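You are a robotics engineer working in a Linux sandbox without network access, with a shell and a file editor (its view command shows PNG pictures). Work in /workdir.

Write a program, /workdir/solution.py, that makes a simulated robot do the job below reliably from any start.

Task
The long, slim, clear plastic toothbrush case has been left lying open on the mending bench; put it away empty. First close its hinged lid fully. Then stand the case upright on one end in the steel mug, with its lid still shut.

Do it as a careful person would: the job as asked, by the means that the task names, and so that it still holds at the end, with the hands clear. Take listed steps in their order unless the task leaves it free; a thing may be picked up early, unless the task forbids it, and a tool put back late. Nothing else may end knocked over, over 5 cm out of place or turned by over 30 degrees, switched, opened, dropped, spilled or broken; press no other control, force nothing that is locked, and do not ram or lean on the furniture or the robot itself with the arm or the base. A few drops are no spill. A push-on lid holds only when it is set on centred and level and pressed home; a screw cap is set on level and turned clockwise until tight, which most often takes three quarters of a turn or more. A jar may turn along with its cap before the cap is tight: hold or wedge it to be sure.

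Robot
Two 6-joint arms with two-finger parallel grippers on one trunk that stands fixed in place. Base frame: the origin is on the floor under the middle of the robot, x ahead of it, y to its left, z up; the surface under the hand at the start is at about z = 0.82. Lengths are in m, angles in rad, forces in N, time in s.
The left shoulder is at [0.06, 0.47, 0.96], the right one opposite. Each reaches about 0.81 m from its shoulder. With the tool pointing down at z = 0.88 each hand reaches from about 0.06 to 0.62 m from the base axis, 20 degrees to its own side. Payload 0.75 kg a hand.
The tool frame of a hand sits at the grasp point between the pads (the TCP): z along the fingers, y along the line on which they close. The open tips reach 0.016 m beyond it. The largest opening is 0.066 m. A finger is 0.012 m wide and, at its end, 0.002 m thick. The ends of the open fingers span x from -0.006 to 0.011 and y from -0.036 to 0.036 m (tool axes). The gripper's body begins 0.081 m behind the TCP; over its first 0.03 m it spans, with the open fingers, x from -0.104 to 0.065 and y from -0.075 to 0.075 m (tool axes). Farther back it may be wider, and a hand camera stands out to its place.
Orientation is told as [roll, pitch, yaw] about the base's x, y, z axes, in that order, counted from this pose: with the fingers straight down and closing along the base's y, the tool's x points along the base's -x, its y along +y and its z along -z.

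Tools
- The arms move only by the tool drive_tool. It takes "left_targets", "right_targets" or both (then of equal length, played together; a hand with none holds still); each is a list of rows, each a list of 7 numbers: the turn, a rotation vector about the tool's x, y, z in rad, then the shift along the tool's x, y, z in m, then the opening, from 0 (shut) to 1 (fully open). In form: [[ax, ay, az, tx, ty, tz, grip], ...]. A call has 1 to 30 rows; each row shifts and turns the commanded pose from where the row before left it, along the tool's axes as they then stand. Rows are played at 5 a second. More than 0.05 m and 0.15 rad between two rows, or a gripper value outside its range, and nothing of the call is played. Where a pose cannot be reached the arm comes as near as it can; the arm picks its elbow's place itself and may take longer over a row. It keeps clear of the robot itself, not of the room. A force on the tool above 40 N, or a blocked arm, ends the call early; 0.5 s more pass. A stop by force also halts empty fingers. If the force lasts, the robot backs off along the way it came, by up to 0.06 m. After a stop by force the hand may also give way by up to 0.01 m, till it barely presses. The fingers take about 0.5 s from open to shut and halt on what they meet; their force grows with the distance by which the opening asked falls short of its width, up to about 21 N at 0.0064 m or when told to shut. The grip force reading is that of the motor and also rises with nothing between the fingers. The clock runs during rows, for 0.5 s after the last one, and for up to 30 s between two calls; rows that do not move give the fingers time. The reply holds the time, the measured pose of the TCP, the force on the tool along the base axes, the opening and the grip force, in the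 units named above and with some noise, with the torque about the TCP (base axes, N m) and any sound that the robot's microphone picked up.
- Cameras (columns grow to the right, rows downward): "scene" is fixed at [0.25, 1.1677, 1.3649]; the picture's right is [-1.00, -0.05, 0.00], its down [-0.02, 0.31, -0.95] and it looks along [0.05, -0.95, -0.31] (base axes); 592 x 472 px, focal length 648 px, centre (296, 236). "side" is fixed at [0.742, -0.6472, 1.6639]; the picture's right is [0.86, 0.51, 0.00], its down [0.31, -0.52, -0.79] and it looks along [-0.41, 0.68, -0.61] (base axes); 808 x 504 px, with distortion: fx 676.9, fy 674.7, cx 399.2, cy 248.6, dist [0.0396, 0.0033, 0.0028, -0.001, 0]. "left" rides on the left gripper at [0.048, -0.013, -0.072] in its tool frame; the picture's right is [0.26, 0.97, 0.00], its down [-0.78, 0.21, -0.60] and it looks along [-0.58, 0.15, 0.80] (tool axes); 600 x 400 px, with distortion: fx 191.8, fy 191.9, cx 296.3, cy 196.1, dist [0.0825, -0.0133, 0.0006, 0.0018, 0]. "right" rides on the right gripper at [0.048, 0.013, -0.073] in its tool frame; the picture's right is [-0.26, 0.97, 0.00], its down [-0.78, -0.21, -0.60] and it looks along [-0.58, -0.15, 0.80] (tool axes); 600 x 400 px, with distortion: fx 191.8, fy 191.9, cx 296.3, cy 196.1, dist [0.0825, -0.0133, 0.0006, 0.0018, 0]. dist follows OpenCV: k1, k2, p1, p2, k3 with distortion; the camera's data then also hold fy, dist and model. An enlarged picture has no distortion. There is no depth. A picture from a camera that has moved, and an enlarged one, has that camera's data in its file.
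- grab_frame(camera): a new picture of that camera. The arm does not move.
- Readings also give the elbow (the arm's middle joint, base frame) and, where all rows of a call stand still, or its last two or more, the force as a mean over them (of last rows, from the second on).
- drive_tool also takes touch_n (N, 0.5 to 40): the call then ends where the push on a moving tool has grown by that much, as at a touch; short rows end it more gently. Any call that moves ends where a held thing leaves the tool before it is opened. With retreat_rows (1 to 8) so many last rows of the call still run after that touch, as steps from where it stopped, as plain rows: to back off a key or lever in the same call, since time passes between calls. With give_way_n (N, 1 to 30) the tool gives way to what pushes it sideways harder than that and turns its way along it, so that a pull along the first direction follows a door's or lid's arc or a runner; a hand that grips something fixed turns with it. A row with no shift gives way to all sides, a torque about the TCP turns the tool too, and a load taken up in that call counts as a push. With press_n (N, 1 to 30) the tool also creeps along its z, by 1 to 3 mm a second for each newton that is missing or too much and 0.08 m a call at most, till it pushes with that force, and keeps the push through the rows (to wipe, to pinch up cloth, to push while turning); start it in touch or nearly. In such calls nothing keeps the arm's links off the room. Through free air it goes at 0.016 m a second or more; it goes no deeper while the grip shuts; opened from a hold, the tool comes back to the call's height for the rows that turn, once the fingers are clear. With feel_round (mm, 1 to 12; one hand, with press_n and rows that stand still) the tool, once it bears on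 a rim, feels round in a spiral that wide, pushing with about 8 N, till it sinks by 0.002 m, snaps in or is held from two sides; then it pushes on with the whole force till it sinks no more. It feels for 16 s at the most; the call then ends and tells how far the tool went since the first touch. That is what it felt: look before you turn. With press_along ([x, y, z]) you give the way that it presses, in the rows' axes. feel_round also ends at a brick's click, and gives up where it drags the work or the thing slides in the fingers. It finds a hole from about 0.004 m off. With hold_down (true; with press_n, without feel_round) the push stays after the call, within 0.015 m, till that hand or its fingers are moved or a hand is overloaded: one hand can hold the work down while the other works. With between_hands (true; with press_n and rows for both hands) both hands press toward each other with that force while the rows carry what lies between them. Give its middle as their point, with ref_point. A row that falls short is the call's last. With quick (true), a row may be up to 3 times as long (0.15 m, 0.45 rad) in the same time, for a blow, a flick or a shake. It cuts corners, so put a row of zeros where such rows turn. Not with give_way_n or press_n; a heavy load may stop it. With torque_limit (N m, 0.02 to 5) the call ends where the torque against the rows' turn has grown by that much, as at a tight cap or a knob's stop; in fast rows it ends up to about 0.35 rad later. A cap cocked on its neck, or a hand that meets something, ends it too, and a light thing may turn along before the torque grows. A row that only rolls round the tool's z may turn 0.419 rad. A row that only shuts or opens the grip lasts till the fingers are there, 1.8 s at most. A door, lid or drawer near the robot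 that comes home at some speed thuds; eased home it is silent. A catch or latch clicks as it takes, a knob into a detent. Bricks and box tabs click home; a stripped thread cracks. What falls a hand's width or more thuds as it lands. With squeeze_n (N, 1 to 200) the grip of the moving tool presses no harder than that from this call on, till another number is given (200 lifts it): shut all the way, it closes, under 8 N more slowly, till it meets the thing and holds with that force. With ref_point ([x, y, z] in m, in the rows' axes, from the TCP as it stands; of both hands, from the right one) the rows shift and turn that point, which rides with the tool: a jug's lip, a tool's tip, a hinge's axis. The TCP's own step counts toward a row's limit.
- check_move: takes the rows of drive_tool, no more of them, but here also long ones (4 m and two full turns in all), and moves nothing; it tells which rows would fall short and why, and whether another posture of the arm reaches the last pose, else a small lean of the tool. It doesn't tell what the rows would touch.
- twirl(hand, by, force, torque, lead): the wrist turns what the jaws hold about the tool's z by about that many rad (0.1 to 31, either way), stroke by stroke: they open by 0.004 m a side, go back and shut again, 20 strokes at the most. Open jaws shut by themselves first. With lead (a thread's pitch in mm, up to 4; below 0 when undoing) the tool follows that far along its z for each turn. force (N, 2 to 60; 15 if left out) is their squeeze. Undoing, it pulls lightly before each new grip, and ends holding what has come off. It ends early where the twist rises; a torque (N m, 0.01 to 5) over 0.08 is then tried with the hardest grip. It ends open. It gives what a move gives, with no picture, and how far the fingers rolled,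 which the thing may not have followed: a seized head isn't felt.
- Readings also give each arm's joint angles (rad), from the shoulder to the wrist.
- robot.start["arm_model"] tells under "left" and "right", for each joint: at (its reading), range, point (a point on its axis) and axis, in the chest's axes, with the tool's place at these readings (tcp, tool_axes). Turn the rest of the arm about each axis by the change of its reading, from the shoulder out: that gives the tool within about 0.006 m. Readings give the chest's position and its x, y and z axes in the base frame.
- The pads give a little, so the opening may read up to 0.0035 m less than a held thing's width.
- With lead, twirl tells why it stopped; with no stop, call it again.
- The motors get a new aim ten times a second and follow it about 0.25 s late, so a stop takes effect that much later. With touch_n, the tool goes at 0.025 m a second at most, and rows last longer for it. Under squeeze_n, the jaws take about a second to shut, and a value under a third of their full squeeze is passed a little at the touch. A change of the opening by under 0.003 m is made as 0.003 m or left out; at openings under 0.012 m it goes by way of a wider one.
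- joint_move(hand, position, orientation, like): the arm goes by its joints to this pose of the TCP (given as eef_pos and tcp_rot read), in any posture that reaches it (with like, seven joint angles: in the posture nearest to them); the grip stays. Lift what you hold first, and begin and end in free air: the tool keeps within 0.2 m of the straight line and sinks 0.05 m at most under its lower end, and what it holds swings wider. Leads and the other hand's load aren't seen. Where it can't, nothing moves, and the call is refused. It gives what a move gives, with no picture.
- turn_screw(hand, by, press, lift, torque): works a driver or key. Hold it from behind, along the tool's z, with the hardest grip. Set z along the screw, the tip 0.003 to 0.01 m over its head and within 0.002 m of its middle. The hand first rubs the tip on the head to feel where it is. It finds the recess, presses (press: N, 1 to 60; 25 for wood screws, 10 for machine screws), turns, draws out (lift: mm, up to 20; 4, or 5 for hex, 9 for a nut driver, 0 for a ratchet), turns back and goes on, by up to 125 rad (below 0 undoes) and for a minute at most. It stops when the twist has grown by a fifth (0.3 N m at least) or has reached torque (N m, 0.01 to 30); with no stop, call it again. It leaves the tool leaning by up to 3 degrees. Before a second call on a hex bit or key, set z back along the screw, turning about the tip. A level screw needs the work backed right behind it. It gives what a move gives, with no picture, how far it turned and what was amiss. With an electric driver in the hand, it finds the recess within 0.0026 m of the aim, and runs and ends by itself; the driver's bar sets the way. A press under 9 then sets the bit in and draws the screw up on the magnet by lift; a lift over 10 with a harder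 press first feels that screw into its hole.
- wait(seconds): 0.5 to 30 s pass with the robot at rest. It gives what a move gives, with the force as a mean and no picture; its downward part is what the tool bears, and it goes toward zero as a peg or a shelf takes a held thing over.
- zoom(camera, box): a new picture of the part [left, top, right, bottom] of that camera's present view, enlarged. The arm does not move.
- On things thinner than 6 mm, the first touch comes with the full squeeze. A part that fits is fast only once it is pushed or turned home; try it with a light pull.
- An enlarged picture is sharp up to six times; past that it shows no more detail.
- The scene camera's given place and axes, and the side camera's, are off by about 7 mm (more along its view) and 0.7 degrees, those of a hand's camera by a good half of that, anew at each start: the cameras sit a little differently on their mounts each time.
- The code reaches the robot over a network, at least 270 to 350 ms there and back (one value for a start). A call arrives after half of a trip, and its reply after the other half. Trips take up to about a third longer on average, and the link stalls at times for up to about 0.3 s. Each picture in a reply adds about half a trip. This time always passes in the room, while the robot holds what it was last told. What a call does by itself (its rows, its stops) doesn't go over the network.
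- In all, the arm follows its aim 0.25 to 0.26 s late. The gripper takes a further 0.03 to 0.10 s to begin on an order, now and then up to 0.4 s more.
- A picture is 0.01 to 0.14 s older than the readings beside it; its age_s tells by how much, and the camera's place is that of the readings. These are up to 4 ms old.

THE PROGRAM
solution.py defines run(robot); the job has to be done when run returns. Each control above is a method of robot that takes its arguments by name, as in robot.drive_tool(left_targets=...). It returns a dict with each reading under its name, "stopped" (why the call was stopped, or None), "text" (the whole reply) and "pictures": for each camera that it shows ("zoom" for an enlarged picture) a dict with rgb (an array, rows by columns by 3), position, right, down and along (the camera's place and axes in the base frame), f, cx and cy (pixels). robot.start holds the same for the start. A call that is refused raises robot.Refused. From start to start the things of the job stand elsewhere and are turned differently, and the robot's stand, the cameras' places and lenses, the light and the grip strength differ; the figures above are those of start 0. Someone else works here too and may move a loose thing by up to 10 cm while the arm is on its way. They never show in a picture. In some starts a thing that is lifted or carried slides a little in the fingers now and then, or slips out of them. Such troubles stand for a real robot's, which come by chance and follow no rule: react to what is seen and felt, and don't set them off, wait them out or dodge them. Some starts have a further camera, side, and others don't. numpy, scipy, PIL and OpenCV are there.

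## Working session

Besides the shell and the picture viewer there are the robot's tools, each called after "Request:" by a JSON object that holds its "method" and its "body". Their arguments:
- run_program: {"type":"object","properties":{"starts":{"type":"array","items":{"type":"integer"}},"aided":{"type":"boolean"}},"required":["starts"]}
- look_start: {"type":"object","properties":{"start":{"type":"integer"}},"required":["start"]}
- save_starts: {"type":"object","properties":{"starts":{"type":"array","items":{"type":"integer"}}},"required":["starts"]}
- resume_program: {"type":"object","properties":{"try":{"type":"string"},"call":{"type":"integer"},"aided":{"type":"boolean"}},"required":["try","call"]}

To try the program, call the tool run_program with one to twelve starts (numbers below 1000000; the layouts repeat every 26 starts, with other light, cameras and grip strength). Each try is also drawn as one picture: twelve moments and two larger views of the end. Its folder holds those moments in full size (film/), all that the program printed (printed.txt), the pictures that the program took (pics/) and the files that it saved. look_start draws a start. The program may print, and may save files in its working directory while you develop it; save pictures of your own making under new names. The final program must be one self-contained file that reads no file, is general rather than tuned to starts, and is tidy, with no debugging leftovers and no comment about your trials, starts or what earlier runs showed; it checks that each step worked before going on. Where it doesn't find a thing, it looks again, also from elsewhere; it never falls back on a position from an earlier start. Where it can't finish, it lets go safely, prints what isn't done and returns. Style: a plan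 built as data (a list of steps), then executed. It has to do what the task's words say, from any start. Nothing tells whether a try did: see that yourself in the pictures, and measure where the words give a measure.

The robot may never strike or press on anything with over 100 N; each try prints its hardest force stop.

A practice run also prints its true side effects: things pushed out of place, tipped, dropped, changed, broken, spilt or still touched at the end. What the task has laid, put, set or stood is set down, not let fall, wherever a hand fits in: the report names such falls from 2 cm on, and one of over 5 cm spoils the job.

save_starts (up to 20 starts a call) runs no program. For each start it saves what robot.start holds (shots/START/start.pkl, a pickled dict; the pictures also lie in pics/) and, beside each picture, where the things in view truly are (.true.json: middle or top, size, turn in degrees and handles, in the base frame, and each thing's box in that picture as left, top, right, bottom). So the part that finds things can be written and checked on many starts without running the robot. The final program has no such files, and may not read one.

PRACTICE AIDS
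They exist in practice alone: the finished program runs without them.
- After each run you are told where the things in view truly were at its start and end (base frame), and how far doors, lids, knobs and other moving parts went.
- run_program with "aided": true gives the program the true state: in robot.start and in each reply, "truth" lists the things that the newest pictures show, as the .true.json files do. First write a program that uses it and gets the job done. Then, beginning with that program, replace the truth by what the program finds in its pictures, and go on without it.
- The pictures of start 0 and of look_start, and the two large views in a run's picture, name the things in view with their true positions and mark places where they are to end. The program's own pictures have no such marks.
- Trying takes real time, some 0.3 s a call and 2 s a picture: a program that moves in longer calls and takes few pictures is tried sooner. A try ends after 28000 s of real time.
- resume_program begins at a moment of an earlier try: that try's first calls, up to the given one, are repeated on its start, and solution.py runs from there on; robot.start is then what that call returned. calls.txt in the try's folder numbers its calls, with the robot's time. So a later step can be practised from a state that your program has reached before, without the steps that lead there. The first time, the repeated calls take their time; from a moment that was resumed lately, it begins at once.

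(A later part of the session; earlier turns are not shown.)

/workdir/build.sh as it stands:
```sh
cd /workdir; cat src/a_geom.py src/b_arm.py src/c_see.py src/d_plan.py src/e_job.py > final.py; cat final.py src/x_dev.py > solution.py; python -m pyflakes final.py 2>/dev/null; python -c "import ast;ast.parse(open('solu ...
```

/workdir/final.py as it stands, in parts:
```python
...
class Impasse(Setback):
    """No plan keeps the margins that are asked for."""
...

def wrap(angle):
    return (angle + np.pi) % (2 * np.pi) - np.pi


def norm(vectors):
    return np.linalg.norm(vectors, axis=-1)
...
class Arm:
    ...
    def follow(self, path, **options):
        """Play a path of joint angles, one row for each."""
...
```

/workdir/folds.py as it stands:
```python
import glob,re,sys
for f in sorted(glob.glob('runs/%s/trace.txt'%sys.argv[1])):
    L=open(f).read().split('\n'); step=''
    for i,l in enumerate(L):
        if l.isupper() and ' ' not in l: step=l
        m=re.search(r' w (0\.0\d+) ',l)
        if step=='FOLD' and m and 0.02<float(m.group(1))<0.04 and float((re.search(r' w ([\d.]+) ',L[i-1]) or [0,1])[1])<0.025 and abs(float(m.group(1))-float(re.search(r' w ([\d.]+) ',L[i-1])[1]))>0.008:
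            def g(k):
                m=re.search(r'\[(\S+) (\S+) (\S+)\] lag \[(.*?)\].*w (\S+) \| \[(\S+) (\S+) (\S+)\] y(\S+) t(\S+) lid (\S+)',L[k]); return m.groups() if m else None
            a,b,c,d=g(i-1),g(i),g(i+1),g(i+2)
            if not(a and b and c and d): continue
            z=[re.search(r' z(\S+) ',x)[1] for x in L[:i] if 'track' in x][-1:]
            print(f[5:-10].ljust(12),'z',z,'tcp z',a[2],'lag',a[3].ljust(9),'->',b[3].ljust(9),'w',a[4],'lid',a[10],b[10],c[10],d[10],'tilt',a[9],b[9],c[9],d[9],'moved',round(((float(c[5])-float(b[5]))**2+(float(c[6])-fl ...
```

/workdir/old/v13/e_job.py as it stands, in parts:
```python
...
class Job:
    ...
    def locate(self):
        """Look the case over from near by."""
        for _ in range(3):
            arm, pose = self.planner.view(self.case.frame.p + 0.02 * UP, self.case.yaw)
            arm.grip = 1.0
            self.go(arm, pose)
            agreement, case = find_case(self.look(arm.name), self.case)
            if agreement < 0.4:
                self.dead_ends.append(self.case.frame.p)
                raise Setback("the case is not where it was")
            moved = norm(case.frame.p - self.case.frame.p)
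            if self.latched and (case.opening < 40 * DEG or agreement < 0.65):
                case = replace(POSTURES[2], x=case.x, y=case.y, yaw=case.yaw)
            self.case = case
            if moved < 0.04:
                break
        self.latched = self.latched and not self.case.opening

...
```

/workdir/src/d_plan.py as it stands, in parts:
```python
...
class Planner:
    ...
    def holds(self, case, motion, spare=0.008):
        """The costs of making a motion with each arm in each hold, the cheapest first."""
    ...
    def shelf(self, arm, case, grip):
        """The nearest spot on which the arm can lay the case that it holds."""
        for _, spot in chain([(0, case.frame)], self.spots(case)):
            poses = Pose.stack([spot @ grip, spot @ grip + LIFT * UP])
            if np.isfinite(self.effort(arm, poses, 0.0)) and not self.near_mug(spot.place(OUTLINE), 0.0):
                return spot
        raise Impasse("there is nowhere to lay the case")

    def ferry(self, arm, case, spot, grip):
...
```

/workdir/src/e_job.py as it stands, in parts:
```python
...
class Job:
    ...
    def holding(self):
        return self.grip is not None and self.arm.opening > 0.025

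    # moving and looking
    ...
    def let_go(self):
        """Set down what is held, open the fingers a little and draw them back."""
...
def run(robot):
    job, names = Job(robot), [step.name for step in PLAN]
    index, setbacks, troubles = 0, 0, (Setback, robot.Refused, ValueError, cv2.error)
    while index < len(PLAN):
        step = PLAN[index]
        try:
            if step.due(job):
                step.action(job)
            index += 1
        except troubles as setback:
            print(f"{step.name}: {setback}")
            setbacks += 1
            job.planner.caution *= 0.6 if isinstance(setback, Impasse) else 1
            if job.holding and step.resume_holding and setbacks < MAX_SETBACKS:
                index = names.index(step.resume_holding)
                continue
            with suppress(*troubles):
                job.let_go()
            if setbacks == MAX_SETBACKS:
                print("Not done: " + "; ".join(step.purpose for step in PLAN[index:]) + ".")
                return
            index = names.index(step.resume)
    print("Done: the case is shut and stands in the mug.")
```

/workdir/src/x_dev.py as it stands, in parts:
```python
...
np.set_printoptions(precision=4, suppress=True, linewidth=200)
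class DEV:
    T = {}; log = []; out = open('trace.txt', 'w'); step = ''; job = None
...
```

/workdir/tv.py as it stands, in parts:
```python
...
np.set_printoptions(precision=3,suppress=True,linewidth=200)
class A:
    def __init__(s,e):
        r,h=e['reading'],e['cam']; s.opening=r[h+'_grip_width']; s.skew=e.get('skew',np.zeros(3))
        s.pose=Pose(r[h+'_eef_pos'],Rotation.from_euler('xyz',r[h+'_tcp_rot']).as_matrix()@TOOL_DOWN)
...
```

Request:
{"method": "run_program", "body": {"starts": [35,27,29,30,38,40,41,42], "aided": true}}

```text
start 35: the program ran to its end; ended at 210 s after 124 calls; force stops 0; side effects: none; picture: runs/017_start35/film.png
truly, at the start (base frame, m): travel case lid middle [0.423, -0.196, 0.856], turned to 110.0 degrees (shut 0.0, open 110.0); toothbrush travel case middle [0.434, -0.227, 0.831], turned 20.0 degrees; steel mug middle [0.479, 0.157, 0.864], turned -17.0 degrees; toothbrush middle [0.42, -0.42, 0.828], turned 90.0 degrees; thimble middle [0.563, -0.27, 0.831], turned 90.0 degrees; stitch length dial middle [0.684, -0.125, 1.053], turned to 60.0 degrees (shut 0.0, open 180.0); brass button middle [0.59, -0.25, 0.824], turned 90.0 degrees; ultrasonic start button middle [0.582, -0.42, 0.873], slid to -0.0 (shut 0.0, open 0.003); notions tray middle [0.595, -0.13, 0.83], turned -90.0 degrees; coat button middle [0.63, -0.225, 0.822], turned 90.0 degrees; sewing machine power switch middle [0.687, -0.118, 0.92], slid to 0.0 (shut 0.0, open 0.014); thread tension dial middle [0.689, 0.155, 1.058], turned to 90.0 degrees (shut 0.0, open 180.0); ultrasonic bath middle [0.655, -0.37, 0.878], turned -90.0 degrees; striped hem sample middle [0.603, 0.027, 0.821], its own corners [[0.57, 0.097,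 0.822], [0.561, -0.032, 0.822], [0.634, -0.043, 0.821], [0.643, 0.087, 0.821]], 100% lying open; sewing start button middle [0.697, 0.148, 1.01], slid to -0.0 (shut 0.0, open 0.003); sewing hand wheel middle [0.765, -0.199, 1.035], turned to -0.0 degrees (shut 0.0, open 360.0)
truly, at the end (base frame, m): travel case lid middle [0.501, 0.164, 0.921], turned to 0.0 degrees (shut 0.0, open 110.0); toothbrush travel case middle [0.507, 0.144, 0.921], turned 3.0 degrees; steel mug middle [0.481, 0.157, 0.864], turned -15.0 degrees; toothbrush middle [0.42, -0.42, 0.828], turned 90.0 degrees
truly, parts that move: travel case lid turns from 0 (shut) to 110 (open) degrees: 110 at the start, -0 to 110 on the way, 0 at the end; stitch length dial turns from 0 (shut) to 180 (open) degrees: 60 at the start, 60 to 60 on the way, 60 at the end; ultrasonic start button slides from 0 (shut) to 3 (open) mm: -0 at the start, -0 to -0 on the way, -0 at the end; sewing machine power switch slides from 0 (shut) to 14 (open) mm: 0 at the start, 0 to 0 on the way, 0 at the end; thread tension dial turns from 0 (shut) to 180 (open) degrees: 90 at the start, 90 to 90 on the way, 90 at the end; sewing start button slides from 0 (shut) to 3 (open) mm: -0 at the start, -0 to -0 on the way, -0 at the end; sewing hand wheel turns from 0 (shut) to 360 (open) degrees: -0 at the start, -0 to -0 on the way, -0 at the end; needle bar slides from 0 (shut) to 10 (open) mm: 0 at the start, 0 to 0 on the way, 0 at the end
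fold: the lid did not stay folded
Done: the case is shut and stands in the mug.

start 27: the program ran to its end; ended at 157 s after 103 calls; force stops 0; side effects: none; picture: runs/017_start27/film.png
truly, at the start (base frame, m): travel case lid middle [0.371, -0.033, 0.856], turned to 110.0 degrees (shut 0.0, open 110.0); toothbrush travel case middle [0.403, -0.027, 0.831], turned 100.0 degrees; steel mug middle [0.369, 0.304, 0.864], turned 29.0 degrees; toothbrush middle [0.308, -0.3, 0.828], turned 90.0 degrees; thread tension dial middle [0.689, 0.155, 1.058], turned to 90.0 degrees (shut 0.0, open 180.0); denim patch middle [0.603, 0.227, 0.821], its own corners [[0.558, 0.289, 0.821], [0.563, 0.169, 0.822], [0.647, 0.166, 0.821], [0.642, 0.286, 0.821]], 100% lying open; sewing start button middle [0.697, 0.148, 1.01], slid to -0.0 (shut 0.0, open 0.003); stitch length dial middle [0.684, -0.125, 1.053], turned to 60.0 degrees (shut 0.0, open 180.0); bobbin middle [0.575, 0.36, 0.826], turned 90.0 degrees; notions tray middle [0.595, -0.13, 0.83], turned -90.0 degrees; spare bobbin middle [0.572, 0.4, 0.826], turned 90.0 degrees; thimble middle [0.563, -0.27, 0.831], turned 90.0 degrees; striped hem sample middle [0.603, 0.027, 0.821], its own corners [[0.57, 0.097, 0.822], [0.561, -0.032, 0.822], [0.634, -0.043, 0.821], [0.643, 0.087, 0.821]], 100% lying open; brass button middle [0.59, -0.25, 0.824], turned 90.0 degrees
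truly, at the end (base frame, m): travel case lid middle [0.378, 0.306, 0.921], turned to 0.0 degrees (shut 0.0, open 110.0); toothbrush travel case middle [0.397, 0.313, 0.921], turned -145.0 degrees; steel mug middle [0.369, 0.304, 0.864], turned 29.0 degrees; toothbrush middle [0.308, -0.3, 0.828], turned 90.0 degrees
truly, parts that move: travel case lid turns from 0 (shut) to 110 (open) degrees: 110 at the start, -0 to 110 on the way, 0 at the end; thread tension dial turns from 0 (shut) to 180 (open) degrees: 90 at the start, 90 to 90 on the way, 90 at the end; sewing start button slides from 0 (shut) to 3 (open) mm: -0 at the start, -0 to -0 on the way, -0 at the end; stitch length dial turns from 0 (shut) to 180 (open) degrees: 60 at the start, 60 to 60 on the way, 60 at the end; sewing machine power switch slides from 0 (shut) to 14 (open) mm: 0 at the start, 0 to 0 on the way, 0 at the end; ultrasonic start button slides from 0 (shut) to 3 (open) mm: -0 at the start, -0 to -0 on the way, -0 at the end; needle bar slides from 0 (shut) to 10 (open) mm: 0 at the start, 0 to 0 on the way, 0 at the end; bobbin winder switch slides from 0 (shut) to 14 (open) mm: 0 at the start, 0 to 0 on the way, 0 at the end
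Done: the case is shut and stands in the mug.

start 29: the program ran to its end; ended at 211 s after 130 calls; force stops 0; side effects: none; picture: runs/017_start29/film.png
truly, at the start (base frame, m): travel case lid middle [0.401, 0.04, 0.856], turned to 110.0 degrees (shut 0.0, open 110.0); toothbrush travel case middle [0.411, 0.009, 0.831], turned 18.0 degrees; steel mug middle [0.433, 0.329, 0.864], turned 24.0 degrees; toothbrush middle [0.42, -0.246, 0.828], turned 90.0 degrees; thread tension dial middle [0.689, 0.055, 1.058], turned to 90.0 degrees (shut 0.0, open 180.0); striped hem sample middle [0.603, -0.073, 0.821], its own corners [[0.57, -0.003, 0.822], [0.561, -0.132, 0.822], [0.634, -0.143, 0.821], [0.643, -0.013, 0.821]], 100% lying open; sewing start button middle [0.697, 0.048, 1.01], slid to -0.0 (shut 0.0, open 0.003); bobbin middle [0.575, 0.26, 0.826], turned 90.0 degrees; stitch length dial middle [0.684, -0.225, 1.053], turned to 60.0 degrees (shut 0.0, open 180.0); spare bobbin middle [0.572, 0.3, 0.826], turned 90.0 degrees; denim patch middle [0.604, 0.127, 0.821], its own corners [[0.558, 0.189, 0.821], [0.563, 0.069, 0.822], [0.647, 0.066, 0.821], [0.642, 0.186, 0.821]], 100% lying open
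truly, at the end (base frame, m): travel case lid middle [0.444, 0.332, 0.921], turned to 0.0 degrees (shut 0.0, open 110.0); toothbrush travel case middle [0.461, 0.344, 0.921], turned 144.0 degrees; steel mug middle [0.433, 0.328, 0.864], turned 24.0 degrees; toothbrush middle [0.42, -0.246, 0.828], turned 90.0 degrees
truly, parts that move: travel case lid turns from 0 (shut) to 110 (open) degrees: 110 at the start, -0 to 110 on the way, 0 at the end; thread tension dial turns from 0 (shut) to 180 (open) degrees: 90 at the start, 90 to 90 on the way, 90 at the end; sewing start button slides from 0 (shut) to 3 (open) mm: -0 at the start, -0 to -0 on the way, -0 at the end; stitch length dial turns from 0 (shut) to 180 (open) degrees: 60 at the start, 60 to 60 on the way, 60 at the end; needle bar slides from 0 (shut) to 10 (open) mm: 0 at the start, 0 to 0 on the way, 0 at the end; sewing machine power switch slides from 0 (shut) to 14 (open) mm: 0 at the start, 0 to 0 on the way, 0 at the end; presser foot lever slides from 0 (shut) to 14 (open) mm: 0 at the start, 0 to 0 on the way, 0 at the end; bobbin winder switch slides from 0 (shut) to 14 (open) mm: 0 at the start, 0 to 0 on the way, 0 at the end
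fold: the case is not where it was
Done: the case is shut and stands in the mug.

start 30: the program ran to its end; ended at 157 s after 103 calls; force stops 0; side effects: none; picture: runs/017_start30/film.png
truly, at the start (base frame, m): travel case lid middle [0.324, -0.076, 0.856], turned to 110.0 degrees (shut 0.0, open 110.0); toothbrush travel case middle [0.356, -0.085, 0.831], turned 75.0 degrees; steel mug middle [0.337, 0.238, 0.864], turned -82.0 degrees; toothbrush middle [0.42, -0.235, 0.828], turned 90.0 degrees; thread tension dial middle [0.689, 0.055, 1.058], turned to 90.0 degrees (shut 0.0, open 180.0); denim patch middle [0.604, 0.127, 0.821], its own corners [[0.558, 0.189, 0.821], [0.563, 0.069, 0.822], [0.647, 0.066, 0.821], [0.642, 0.186, 0.821]], 100% lying open; bobbin middle [0.575, 0.26, 0.826], turned 90.0 degrees; stitch length dial middle [0.684, -0.225, 1.053], turned to 60.0 degrees (shut 0.0, open 180.0); sewing start button middle [0.697, 0.048, 1.01], slid to -0.0 (shut 0.0, open 0.003); notions tray middle [0.595, -0.23, 0.83], turned -90.0 degrees; striped hem sample middle [0.603, -0.073, 0.821], its own corners [[0.57, -0.003, 0.822], [0.561, -0.132, 0.822], [0.634, -0.143, 0.821], [0.643, -0.013, 0.821]], 100% lying open; spare bobbin middle [0.572, 0.3, 0.826], turned 90.0 degrees
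truly, at the end (base frame, m): travel case lid middle [0.327, 0.21, 0.921], turned to 0.0 degrees (shut 0.0, open 110.0); toothbrush travel case middle [0.347, 0.213, 0.921], turned 78.0 degrees; steel mug middle [0.337, 0.238, 0.864], turned -82.0 degrees; toothbrush middle [0.42, -0.235, 0.828], turned 90.0 degrees
truly, parts that move: travel case lid turns from 0 (shut) to 110 (open) degrees: 110 at the start, -0 to 110 on the way, 0 at the end; thread tension dial turns from 0 (shut) to 180 (open) degrees: 90 at the start, 90 to 90 on the way, 90 at the end; stitch length dial turns from 0 (shut) to 180 (open) degrees: 60 at the start, 60 to 60 on the way, 60 at the end; sewing start button slides from 0 (shut) to 3 (open) mm: -0 at the start, -0 to -0 on the way, -0 at the end; needle bar slides from 0 (shut) to 10 (open) mm: 0 at the start, 0 to 0 on the way, 0 at the end; presser foot lever slides from 0 (shut) to 14 (open) mm: 0 at the start, 0 to 0 on the way, 0 at the end; bobbin winder switch slides from 0 (shut) to 14 (open) mm: 0 at the start, 0 to 0 on the way, 0 at the end; winder chuck turns from 0 (shut) to 360 (open) degrees: 0 at the start, 0 to 0 on the way, 0 at the end
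Done: the case is shut and stands in the mug.

start 38: the program ran to its end; ended at 143 s after 101 calls; force stops 0; side effects: none; picture: runs/017_start38/film.png
truly, at the start (base frame, m): travel case lid middle [0.411, 0.058, 0.856], turned to 110.0 degrees (shut 0.0, open 110.0); toothbrush travel case middle [0.435, 0.08, 0.831], turned 132.0 degrees; steel mug middle [0.404, 0.247, 0.864], turned 32.0 degrees; thread tension dial middle [0.689, 0.155, 1.058], turned to 90.0 degrees (shut 0.0, open 180.0); ultrasonic start button middle [0.582, -0.42, 0.873], slid to -0.0 (shut 0.0, open 0.003); bobbin middle [0.575, 0.36, 0.826], turned 90.0 degrees; sewing start button middle [0.697, 0.148, 1.01], slid to -0.0 (shut 0.0, open 0.003); spare bobbin middle [0.572, 0.4, 0.826], turned 90.0 degrees; denim patch middle [0.604, 0.227, 0.821], its own corners [[0.558, 0.289, 0.821], [0.563, 0.169, 0.822], [0.647, 0.166, 0.821], [0.642, 0.286, 0.821]], 100% lying open; water jug middle [0.613, -0.551, 0.885], turned -110.0 degrees; thread spool middle [0.575, 0.47, 0.845], turned 90.0 degrees; toothbrush middle [0.42, -0.224, 0.828], turned 90.0 degrees; bobbin winder switch middle [0.642, 0.437, 0.872], slid to 0.0 (shut 0.0, open 0.014)
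truly, at the end (base frame, m): travel case lid middle [0.423, 0.27, 0.921], turned to 0.0 degrees (shut 0.0, open 110.0); toothbrush travel case middle [0.426, 0.25, 0.921], turned -132.0 degrees; steel mug middle [0.404, 0.247, 0.864], turned 32.0 degrees; toothbrush middle [0.42, -0.224, 0.828], turned 90.0 degrees
truly, parts that move: travel case lid turns from 0 (shut) to 110 (open) degrees: 110 at the start, -0 to 110 on the way, 0 at the end; thread tension dial turns from 0 (shut) to 180 (open) degrees: 90 at the start, 90 to 90 on the way, 90 at the end; ultrasonic start button slides from 0 (shut) to 3 (open) mm: -0 at the start, -0 to -0 on the way, -0 at the end; sewing start button slides from 0 (shut) to 3 (open) mm: -0 at the start, -0 to -0 on the way, -0 at the end; bobbin winder switch slides from 0 (shut) to 14 (open) mm: 0 at the start, 0 to 0 on the way, 0 at the end; needle bar slides from 0 (shut) to 10 (open) mm: 0 at the start, 0 to 0 on the way, 0 at the end; sewing machine power switch slides from 0 (shut) to 14 (open) mm: 0 at the start, 0 to 0 on the way, 0 at the end; stitch length dial turns from 0 (shut) to 180 (open) degrees: 60 at the start, 60 to 60 on the way, 60 at the end
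Done: the case is shut and stands in the mug.

start 40: the program ran to its end; ended at 156 s after 98 calls; force stops 0; side effects: none; picture: runs/017_start40/film.png
truly, at the start (base frame, m): travel case lid middle [0.378, -0.117, 0.856], turned to 110.0 degrees (shut 0.0, open 110.0); toothbrush travel case middle [0.404, -0.137, 0.831], turned 51.0 degrees; steel mug middle [0.348, 0.123, 0.864], turned -93.0 degrees; toothbrush middle [0.42, -0.437, 0.828], turned 90.0 degrees; thimble middle [0.563, -0.27, 0.831], turned 90.0 degrees; stitch length dial middle [0.684, -0.125, 1.053], turned to 60.0 degrees (shut 0.0, open 180.0); brass button middle [0.59, -0.25, 0.824], turned 90.0 degrees; ultrasonic start button middle [0.582, -0.42, 0.873], slid to -0.0 (shut 0.0, open 0.003); notions tray middle [0.595, -0.13, 0.83], turned -90.0 degrees; coat button middle [0.63, -0.225, 0.822], turned 90.0 degrees; sewing machine power switch middle [0.687, -0.118, 0.92], slid to 0.0 (shut 0.0, open 0.014); thread tension dial middle [0.689, 0.155, 1.058], turned to 90.0 degrees (shut 0.0, open 180.0); ultrasonic bath middle [0.655, -0.37, 0.878], turned -90.0 degrees; striped hem sample middle [0.603, 0.027, 0.821], its own corners [[0.57, 0.097, 0.822], [0.561, -0.032, 0.822], [0.634, -0.043, 0.821], [0.643, 0.087, 0.821]], 100% lying open; sewing start button middle [0.697, 0.148, 1.01], slid to -0.0 (shut 0.0, open 0.003); sewing hand wheel middle [0.765, -0.199, 1.035], turned to -0.0 degrees (shut 0.0, open 360.0)
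truly, at the end (base frame, m): travel case lid middle [0.334, 0.092, 0.921], turned to 0.0 degrees (shut 0.0, open 110.0); toothbrush travel case middle [0.351, 0.104, 0.921], turned -48.0 degrees; steel mug middle [0.348, 0.123, 0.864], turned -93.0 degrees; toothbrush middle [0.42, -0.437, 0.828], turned 90.0 degrees
truly, parts that move: travel case lid turns from 0 (shut) to 110 (open) degrees: 110 at the start, -0 to 110 on the way, 0 at the end; stitch length dial turns from 0 (shut) to 180 (open) degrees: 60 at the start, 60 to 60 on the way, 60 at the end; ultrasonic start button slides from 0 (shut) to 3 (open) mm: -0 at the start, -0 to -0 on the way, -0 at the end; sewing machine power switch slides from 0 (shut) to 14 (open) mm: 0 at the start, 0 to 0 on the way, 0 at the end; thread tension dial turns from 0 (shut) to 180 (open) degrees: 90 at the start, 90 to 90 on the way, 90 at the end; sewing start button slides from 0 (shut) to 3 (open) mm: -0 at the start, -0 to -0 on the way, -0 at the end; sewing hand wheel turns from 0 (shut) to 360 (open) degrees: -0 at the start, -0 to -0 on the way, -0 at the end; needle bar slides from 0 (shut) to 10 (open) mm: 0 at the start, 0 to 0 on the way, 0 at the end
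Done: the case is shut and stands in the mug.

start 41: the program ran to its end; ended at 180 s after 108 calls; force stops 0; side effects: none; picture: runs/017_start41/film.png
truly, at the start (base frame, m): travel case lid middle [0.403, 0.077, 0.856], turned to 110.0 degrees (shut 0.0, open 110.0); toothbrush travel case middle [0.387, 0.106, 0.831], turned -151.0 degrees; steel mug middle [0.395, 0.326, 0.864], turned -66.0 degrees; bobbin middle [0.575, 0.31, 0.826], turned 90.0 degrees; spare bobbin middle [0.572, 0.35, 0.826], turned 90.0 degrees; thread spool middle [0.575, 0.42, 0.845], turned 90.0 degrees; ultrasonic start button middle [0.582, -0.47, 0.873], slid to -0.0 (shut 0.0, open 0.003); thread tension dial middle [0.689, 0.105, 1.058], turned to 90.0 degrees (shut 0.0, open 180.0); denim patch middle [0.604, 0.177, 0.821], its own corners [[0.558, 0.239, 0.821], [0.563, 0.119, 0.822], [0.647, 0.116, 0.821], [0.642, 0.236, 0.821]], 100% lying open; bobbin winder switch middle [0.642, 0.387, 0.872], slid to 0.0 (shut 0.0, open 0.014); thread spool middle [0.575, 0.47, 0.845], turned 90.0 degrees; sewing start button middle [0.697, 0.098, 1.01], slid to -0.0 (shut 0.0, open 0.003); water jug middle [0.613, -0.601, 0.885], turned -110.0 degrees; winder chuck middle [0.695, 0.34, 0.869], turned to 0.0 degrees (shut 0.0, open 360.0); thimble middle [0.563, -0.32, 0.831], turned 90.0 degrees
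truly, at the end (base frame, m): travel case lid middle [0.406, 0.319, 0.921], turned to 0.0 degrees (shut 0.0, open 110.0); toothbrush travel case middle [0.41, 0.299, 0.921], turned 111.0 degrees; steel mug middle [0.396, 0.326, 0.864], turned -66.0 degrees; toothbrush middle [0.42, -0.184, 0.828], turned 90.0 degrees
truly, parts that move: travel case lid turns from 0 (shut) to 110 (open) degrees: 110 at the start, -0 to 110 on the way, 0 at the end; ultrasonic start button slides from 0 (shut) to 3 (open) mm: -0 at the start, -0 to -0 on the way, -0 at the end; thread tension dial turns from 0 (shut) to 180 (open) degrees: 90 at the start, 90 to 90 on the way, 90 at the end; bobbin winder switch slides from 0 (shut) to 14 (open) mm: 0 at the start, 0 to 0 on the way, 0 at the end; sewing start button slides from 0 (shut) to 3 (open) mm: -0 at the start, -0 to -0 on the way, -0 at the end; winder chuck turns from 0 (shut) to 360 (open) degrees: 0 at the start, 0 to 0 on the way, 0 at the end; needle bar slides from 0 (shut) to 10 (open) mm: 0 at the start, 0 to 0 on the way, 0 at the end; stitch length dial turns from 0 (shut) to 180 (open) degrees: 60 at the start, 60 to 60 on the way, 60 at the end
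press: the case is not where it was
Done: the case is shut and stands in the mug.

start 42: the program ran to its end; ended at 251 s after 150 calls; force stops 0; side effects: none; picture: runs/017_start42/film.png
truly, at the start (base frame, m): travel case lid middle [0.437, -0.044, 0.856], turned to 110.0 degrees (shut 0.0, open 110.0); toothbrush travel case middle [0.412, -0.065, 0.831], turned -49.0 degrees; steel mug middle [0.504, 0.268, 0.864], turned -11.0 degrees; toothbrush middle [0.47, -0.294, 0.828], turned 90.0 degrees; bobbin middle [0.625, 0.26, 0.826], turned 90.0 degrees; stitch length dial middle [0.734, -0.225, 1.053], turned to 60.0 degrees (shut 0.0, open 180.0); spare bobbin middle [0.622, 0.3, 0.826], turned 90.0 degrees; denim patch middle [0.654, 0.127, 0.821], its own corners [[0.608, 0.189, 0.821], [0.613, 0.069, 0.822], [0.697, 0.066, 0.821], [0.692, 0.186, 0.821]], 100% lying open; thread tension dial middle [0.739, 0.055, 1.058], turned to 90.0 degrees (shut 0.0, open 180.0); thread spool middle [0.625, 0.37, 0.845], turned 90.0 degrees; notions tray middle [0.645, -0.23, 0.83], turned -90.0 degrees
truly, at the end (base frame, m): travel case lid middle [0.522, 0.276, 0.921], turned to 0.0 degrees (shut 0.0, open 110.0); toothbrush travel case middle [0.533, 0.259, 0.921], turned -12.0 degrees; steel mug middle [0.504, 0.268, 0.864], turned -12.0 degrees; toothbrush middle [0.47, -0.294, 0.828], turned 90.0 degrees
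truly, parts that move: travel case lid turns from 0 (shut) to 110 (open) degrees: 110 at the start, -0 to 110 on the way, 0 at the end; stitch length dial turns from 0 (shut) to 180 (open) degrees: 60 at the start, 60 to 60 on the way, 60 at the end; thread tension dial turns from 0 (shut) to 180 (open) degrees: 90 at the start, 90 to 90 on the way, 90 at the end; needle bar slides from 0 (shut) to 10 (open) mm: 0 at the start, 0 to 0 on the way, 0 at the end; sewing machine power switch slides from 0 (shut) to 14 (open) mm: 0 at the start, 0 to 0 on the way, 0 at the end; bobbin winder switch slides from 0 (shut) to 14 (open) mm: 0 at the start, 0 to 0 on the way, 0 at the end; presser foot lever slides from 0 (shut) to 14 (open) mm: 0 at the start, 0 to 0 on the way, 0 at the end; sewing start button slides from 0 (shut) to 3 (open) mm: -0 at the start, -0 to -0 on the way, -0 at the end
fold: the lid did not stay folded
fold: the case is not where it was
Done: the case is shut and stands in the mug.
```

```bash
cd /workdir; python folds.py '017*'; for s in 35 29 41 42; do echo "== $s"; grep -B9 -A1 SETBACK runs/017_start$s/trace.txt | cut -c1-170; done
```

```text
017_start27  z ['-3'] tcp z 869 lag -1 3 5    -> -1 3 5    w 0.0089 lid 53.7 53.3 53.3 53.3 tilt 0 0 0 0 moved 0 0
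017_start29  z ['+2'] tcp z 873 lag -0 1 2    -> -0 1 2    w 0.0088 lid 53.7 53.5 53.5 53.5 tilt 0 0 0 0 moved 0 0
017_start30  z ['-3'] tcp z 869 lag 0 1 4     -> 1 0 2     w 0.0086 lid 53.1 52.9 52.9 52.9 tilt 0 0 0 0 moved 0 0
017_start35  z ['-0'] tcp z 873 lag -0 3 5    -> -0 3 5    w 0.0083 lid 53.3 53.1 52.9 52.9 tilt 0 0 0 0 moved 1 0
017_start38  z ['-2'] tcp z 880 lag 1 -3 8    -> 2 -0 2    w 0.0086 lid 61.0 60.7 57.4 57.4 tilt 0 0 0 0 moved 3 0
017_start40  z ['+0'] tcp z 873 lag -0 4 6    -> -0 4 6    w 0.0088 lid 53.7 53.5 53.5 53.5 tilt 0 0 0 0 moved 0 0
017_start41  z ['-2'] tcp z 871 lag 2 -0 2    -> 2 1 2     w 0.0097 lid 51.4 51.3 51.3 51.3 tilt 0 0 0 0 moved 0 0
017_start42  z ['+8'] tcp z 881 lag -1 -0 1   -> -1 -1 1   w 0.0109 lid 73.1 72.8 72.8 72.8 tilt 12 0 0 0 moved 0 0
017_start42  z ['-4'] tcp z 861 lag 1 -2 -3   -> -1 -2 -3  w 0.007 lid 51.1 51.0 51.0 51.0 tilt 1 0 0 0 moved 0 0
== 35
   57.4 r 2 [426 -204 871] lag [-0 -0 1] F [1 2 6] w 0.0658 | [434 -227 831] y20.0 t0 lid 110.0 mug [501 150] 
 #13 track 0.54 0.436 -0.233 z-0 y18 op113 b22 r-0 p2
   59.2 r 1 [426 -205 870] lag [-0 -1 -0] F [-7 -7 2] w 0.0658 | [434 -227 831] y20.0 t0 lid 110.0 mug [501 150] 
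   60.6 r 1 [426 -205 870] lag [-0 -1 -1] F [-12 -9 1] w 0.0083 | [436 -234 832] y19.0 t0 lid 109.8 mug [501 150] 
   63.9 r 12 [441 -248 873] lag [-0 3 5] F [-13 1 8] w 0.0083 | [442 -254 831] y20.0 t0 lid 53.3 mug [501 150] 
   66.0 r 1 [441 -248 873] lag [-0 3 5] F [-2 -1 0] w 0.0262 | [442 -254 831] y20.0 t0 lid 53.1 mug [501 150] 
   67.6 r 4 [450 -278 893] lag [1 -1 -2] F [0 1 -10] w 0.0262 | [442 -255 831] y20.0 t0 lid 52.9 mug [501 150] 
   69.3 r 4 [446 -262 921] lag [1 -0 -2] F [6 0 -6] w 0.066 | [442 -255 831] y20.0 t0 lid 52.9 mug [501 150] 
 #14 track 0.69 0.437 -0.256 z-2 y19 op69 b22 r-0 p2
SETBACK the lid did not stay folded
   71.1 r 1 [446 -261 923] lag [2 -0 -0] F [10 1 -5] w 0.066 | [442 -255 831] y20.0 t0 lid 52.9 mug [501 150] 
== 29
 #5 find_mug 0.99 [0.438 0.35  0.908] 0.1s
LOCATE
   28.3 r 14 [342 -18 926] lag [-2 0 4] F [-7 -16 -0] w 0.066 | [411 9 831] y18.0 t0 lid 110.0 mug [454 338] 
 #6 find_case 0.88 0.414 0.009 z+1 y20 op110 b22 r-2 p-0 3.4s
FOLD
   34.0 r 2 [340 23 928] lag [0 -1 4] F [-10 -23 -4] w 0.066 | [411 9 831] y18.0 t0 lid 110.0 mug [454 338] 
 #7 track 0.88 0.414 0.009 z+2 y20 op112 b22 r-0 p0
   36.6 r 3 [350 23 900] lag [-0 -1 1] F [1 5 6] w 0.066 | [393 -47 831] y12.0 t0 lid 110.0 mug [454 338] 
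 #8 track -1.43 0.385 -0.028 z+4 y18 op110 b22 r0 p-1
SETBACK the case is not where it was
   38.6 r 1 [350 22 899] lag [-0 -1 1] F [0 3 5] w 0.066 | [387 -62 831] y11.0 t0 lid 110.0 mug [454 338] 
== 41
   59.3 l 1 [366 130 925] lag [-0 -1 -0] F [-7 12 0] w 0.0 | [377 120 831] y-150.0 t0 lid 51.3 mug [404 305] 
   61.3 l 6 [380 109 890] lag [-1 -1 -0] F [3 -2 6] w 0.0 | [377 120 831] y-150.0 t0 lid 51.3 mug [404 305] 
   64.9 l 14 [362 136 873] lag [-1 -0 1] F [-7 13 2] w 0.0 | [375 123 831] y-151.0 t0 lid 13.0 mug [404 305] 
   67.2 l 7 [364 130 912] lag [-2 -2 0] F [-10 14 -2] w 0.0 | [375 123 831] y-151.0 t0 lid 11.2 mug [404 305] 
   69.7 l 1 [364 131 912] lag [-2 -1 0] F [3 -3 2] w 0.0657 | [375 123 831] y-151.0 t0 lid 11.2 mug [404 305] 
 #13 track 0.55 0.377 0.125 z+1 y-148 op5 b22 r3 p1
PRESS
   72.1 l 4 [374 132 912] lag [1 1 0] F [-12 12 -2] w 0.0657 | [375 123 831] y-151.0 t0 lid 11.2 mug [404 305] 
 #14 track 0.50 0.376 0.125 z+3 y-148 op8 b22 r1 p0
SETBACK the case is not where it was
   73.8 l 1 [374 131 913] lag [1 0 1] F [-8 5 1] w 0.0657 | [375 123 831] y-151.0 t0 lid 11.2 mug [404 305] 
== 42
   36.8 l 2 [399 -14 881] lag [-3 -1 1] F [-8 14 2] w 0.066 | [412 -65 831] y-49.0 t0 lid 110.0 mug [527 264] 
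 #10 track 0.77 0.414 -0.069 z+8 y-45 op113 b22 r-1 p-1
   38.8 l 1 [399 -15 881] lag [-2 -1 1] F [-1 4 3] w 0.066 | [412 -65 831] y-49.0 t0 lid 110.0 mug [527 264] 
   40.3 l 1 [399 -16 882] lag [-2 -2 2] F [-3 2 1] w 0.0112 | [403 -74 833] y-47.0 t3 lid 109.9 mug [527 264] 
   43.7 l 13 [363 -51 881] lag [-1 -0 1] F [-5 25 2] w 0.0109 | [400 -83 835] y-46.0 t12 lid 73.1 mug [527 264] 
   45.0 l 1 [363 -52 881] lag [-1 -1 1] F [-5 26 2] w 0.0258 | [401 -83 831] y-46.0 t0 lid 72.8 mug [527 264] 
   46.7 l 4 [346 -69 905] lag [-1 -1 1] F [-6 28 -0] w 0.0258 | [401 -83 831] y-46.0 t0 lid 72.8 mug [527 264] 
   48.3 l 4 [358 -57 928] lag [-0 0 -4] F [7 -26 -1] w 0.066 | [401 -83 831] y-46.0 t0 lid 72.8 mug [527 264] 
 #11 track 0.87 0.398 -0.095 z+0 y-42 op79 b22 r-0 p0
SETBACK the lid did not stay folded
   50.2 l 1 [358 -57 928] lag [-0 0 -4] F [7 -25 -1] w 0.066 | [401 -83 831] y-46.0 t0 lid 72.8 mug [527 264] 
--
 #14 track 0.66 0.396 -0.071 z+4 y-51 op73 b22 r2 p4
   73.6 r 1 [401 -101 925] lag [-1 0 -0] F [-8 -14 -2] w 0.066 | [401 -83 831] y-46.0 t0 lid 72.8 mug [527 264] 
 #15 track 0.64 0.395 -0.070 z+3 y-51 op74 b22 r2 p4
   75.9 r 3 [415 -96 902] lag [0 0 2] F [-10 -11 1] w 0.066 | [401 -83 831] y-46.0 t0 lid 72.8 mug [527 264] 
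 #16 track 0.56 0.397 -0.071 z+2 y-52 op72 b22 r1 p3
   78.1 r 2 [421 -96 888] lag [0 1 1] F [2 4 6] w 0.066 | [401 -83 831] y-46.0 t0 lid 72.8 mug [527 264] 
 #17 track 0.53 0.397 -0.073 z+3 y-51 op73 b22 r0 p5
   80.2 r 2 [428 -95 876] lag [-0 1 0] F [-10 -12 2] w 0.066 | [401 -83 831] y-46.0 t0 lid 72.8 mug [527 264] 
 #18 track 0.47 0.398 -0.074 z+3 y-51 op72 b22 r-0 p4
SETBACK the case is not where it was
   82.1 r 1 [429 -94 876] lag [0 1 1] F [-9 -10 2] w 0.066 | [401 -83 831] y-46.0 t0 lid 72.8 mug [527 264] 
```

```bash
cd /workdir; python - <<'E'
def sub(f,a,b,n=1):
    s=open(f).read(); assert s.count(a)==1,(f,a,s.count(a))
    open(f,'w').write(s.replace(a,b))
sub('src/d_plan.py','''        """The nearest spot on which the arm can lay the case that it holds."""''','''        """The nearest spot on which the arm can lay the case that it holds; failing that, where it took it."""''')
sub('src/d_plan.py','''        raise Impasse("there is nowhere to lay the case")
''','''        return case.frame
''')
sub('src/e_job.py','''        return self.grip is not None and self.arm.opening > 0.025
''','''        return bool(self.grip and self.arm) and 0.025 < self.arm.opening < 0.042
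''')
sub('src/e_job.py','''            with suppress(*troubles):
                job.let_go()
''','''            for _ in range(3):
                with suppress(*troubles):
                    job.let_go()
                    break
''')
E
sh build.sh; cat > unused.py <<'E'
import ast,re,collections
src=open('final.py').read(); t=ast.parse(src)
loads=collections.Counter(); 
for n in ast.walk(t):
    if isinstance(n,ast.Name) and isinstance(n.ctx,ast.Load): loads[n.id]+=1
    if isinstance(n,ast.Attribute) and isinstance(n.ctx,ast.Load): loads[n.attr]+=1
for n in ast.walk(t):
    if isinstance(n,(ast.FunctionDef,ast.ClassDef)) and not loads[n.name] and not n.name.startswith('__'): print('unused def',n.name)
    if isinstance(n,ast.alias) and not loads[n.asname or n.name]: print('unused import',n.name)
    if isinstance(n,ast.Attribute) and isinstance(n.ctx,ast.Store) and not loads[n.attr]: print('unused attr',n.attr)
    if isinstance(n,ast.FunctionDef):
        l={x.id for x in ast.walk(n) if isinstance(x,ast.Name) and isinstance(x.ctx,ast.Load)}
        for x in ast.walk(n):
            if isinstance(x,ast.Name) and isinstance(x.ctx,ast.Store) and x.id not in l and x.id!='_': print('unused local',n.name,x.id)
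        for a in n.args.args:
            if a.arg not in l and a.arg!='self': print('unused arg',n.name,a.arg)
for n in t.body:
    if isinstance(n,ast.Assign):
        for x in ast.walk(n.targets[0]):
            if isinstance(x,ast.Name) and not loads[x.id]: print('unused global',x.id)
E
python unused.py; awk 'length>120{print FILENAME": "FNR": "length}' final.py; grep -n "#" final.py; grep -n -i "open(\|truth\|pickle\|start [0-9]" final.py; wc final.py; grep -n "options" src/b_arm.py
```

```text
unused def wrap
unused arg gripping case
37:# ---------------------------------------------------------------- geometry
170:# ---------------------------------------------------------------- the arms
265:# ---------------------------------------------------------------- pictures
363:# ---------------------------------------------------------------- outlines
447:# ---------------------------------------------------------------- the case
635:# ---------------------------------------------------------------- the mug
695:# ---------------------------------------------------------------- motions, told in the frame of the case
784:# ---------------------------------------------------------------- planning
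986:# ---------------------------------------------------------------- the job
1016:    # moving and looking
1111:    # the steps
 1400  8080 66807 final.py
62:    def follow(self, path, **options):
73:            self.reading = self.robot.drive_tool(**{self.name + "_targets": rows[first:first + 30]}, **options)
```

```bash
cd /workdir; python - <<'E'
def sub(f,a,b,n=1):
    s=open(f).read(); assert s.count(a)==1,(f,a,s.count(a))
    open(f,'w').write(s.replace(a,b))
sub('src/a_geom.py','''def wrap(angle):
    return (angle + np.pi) % (2 * np.pi) - np.pi


''','')
sub('src/x_dev.py','class DEV:','wrap = lambda a: (a + np.pi) % (2 * np.pi) - np.pi\nclass DEV:')
sub('tv.py','class A:','wrap = lambda a: (a + np.pi) % (2 * np.pi) - np.pi\nclass A:')
sub('src/b_arm.py','def follow(self, path, **options):','def follow(self, path):')
sub('src/b_arm.py',', **options)',')')
E
sh build.sh; python unused.py; cp final.py solution.py
```

```text
unused arg gripping case
```

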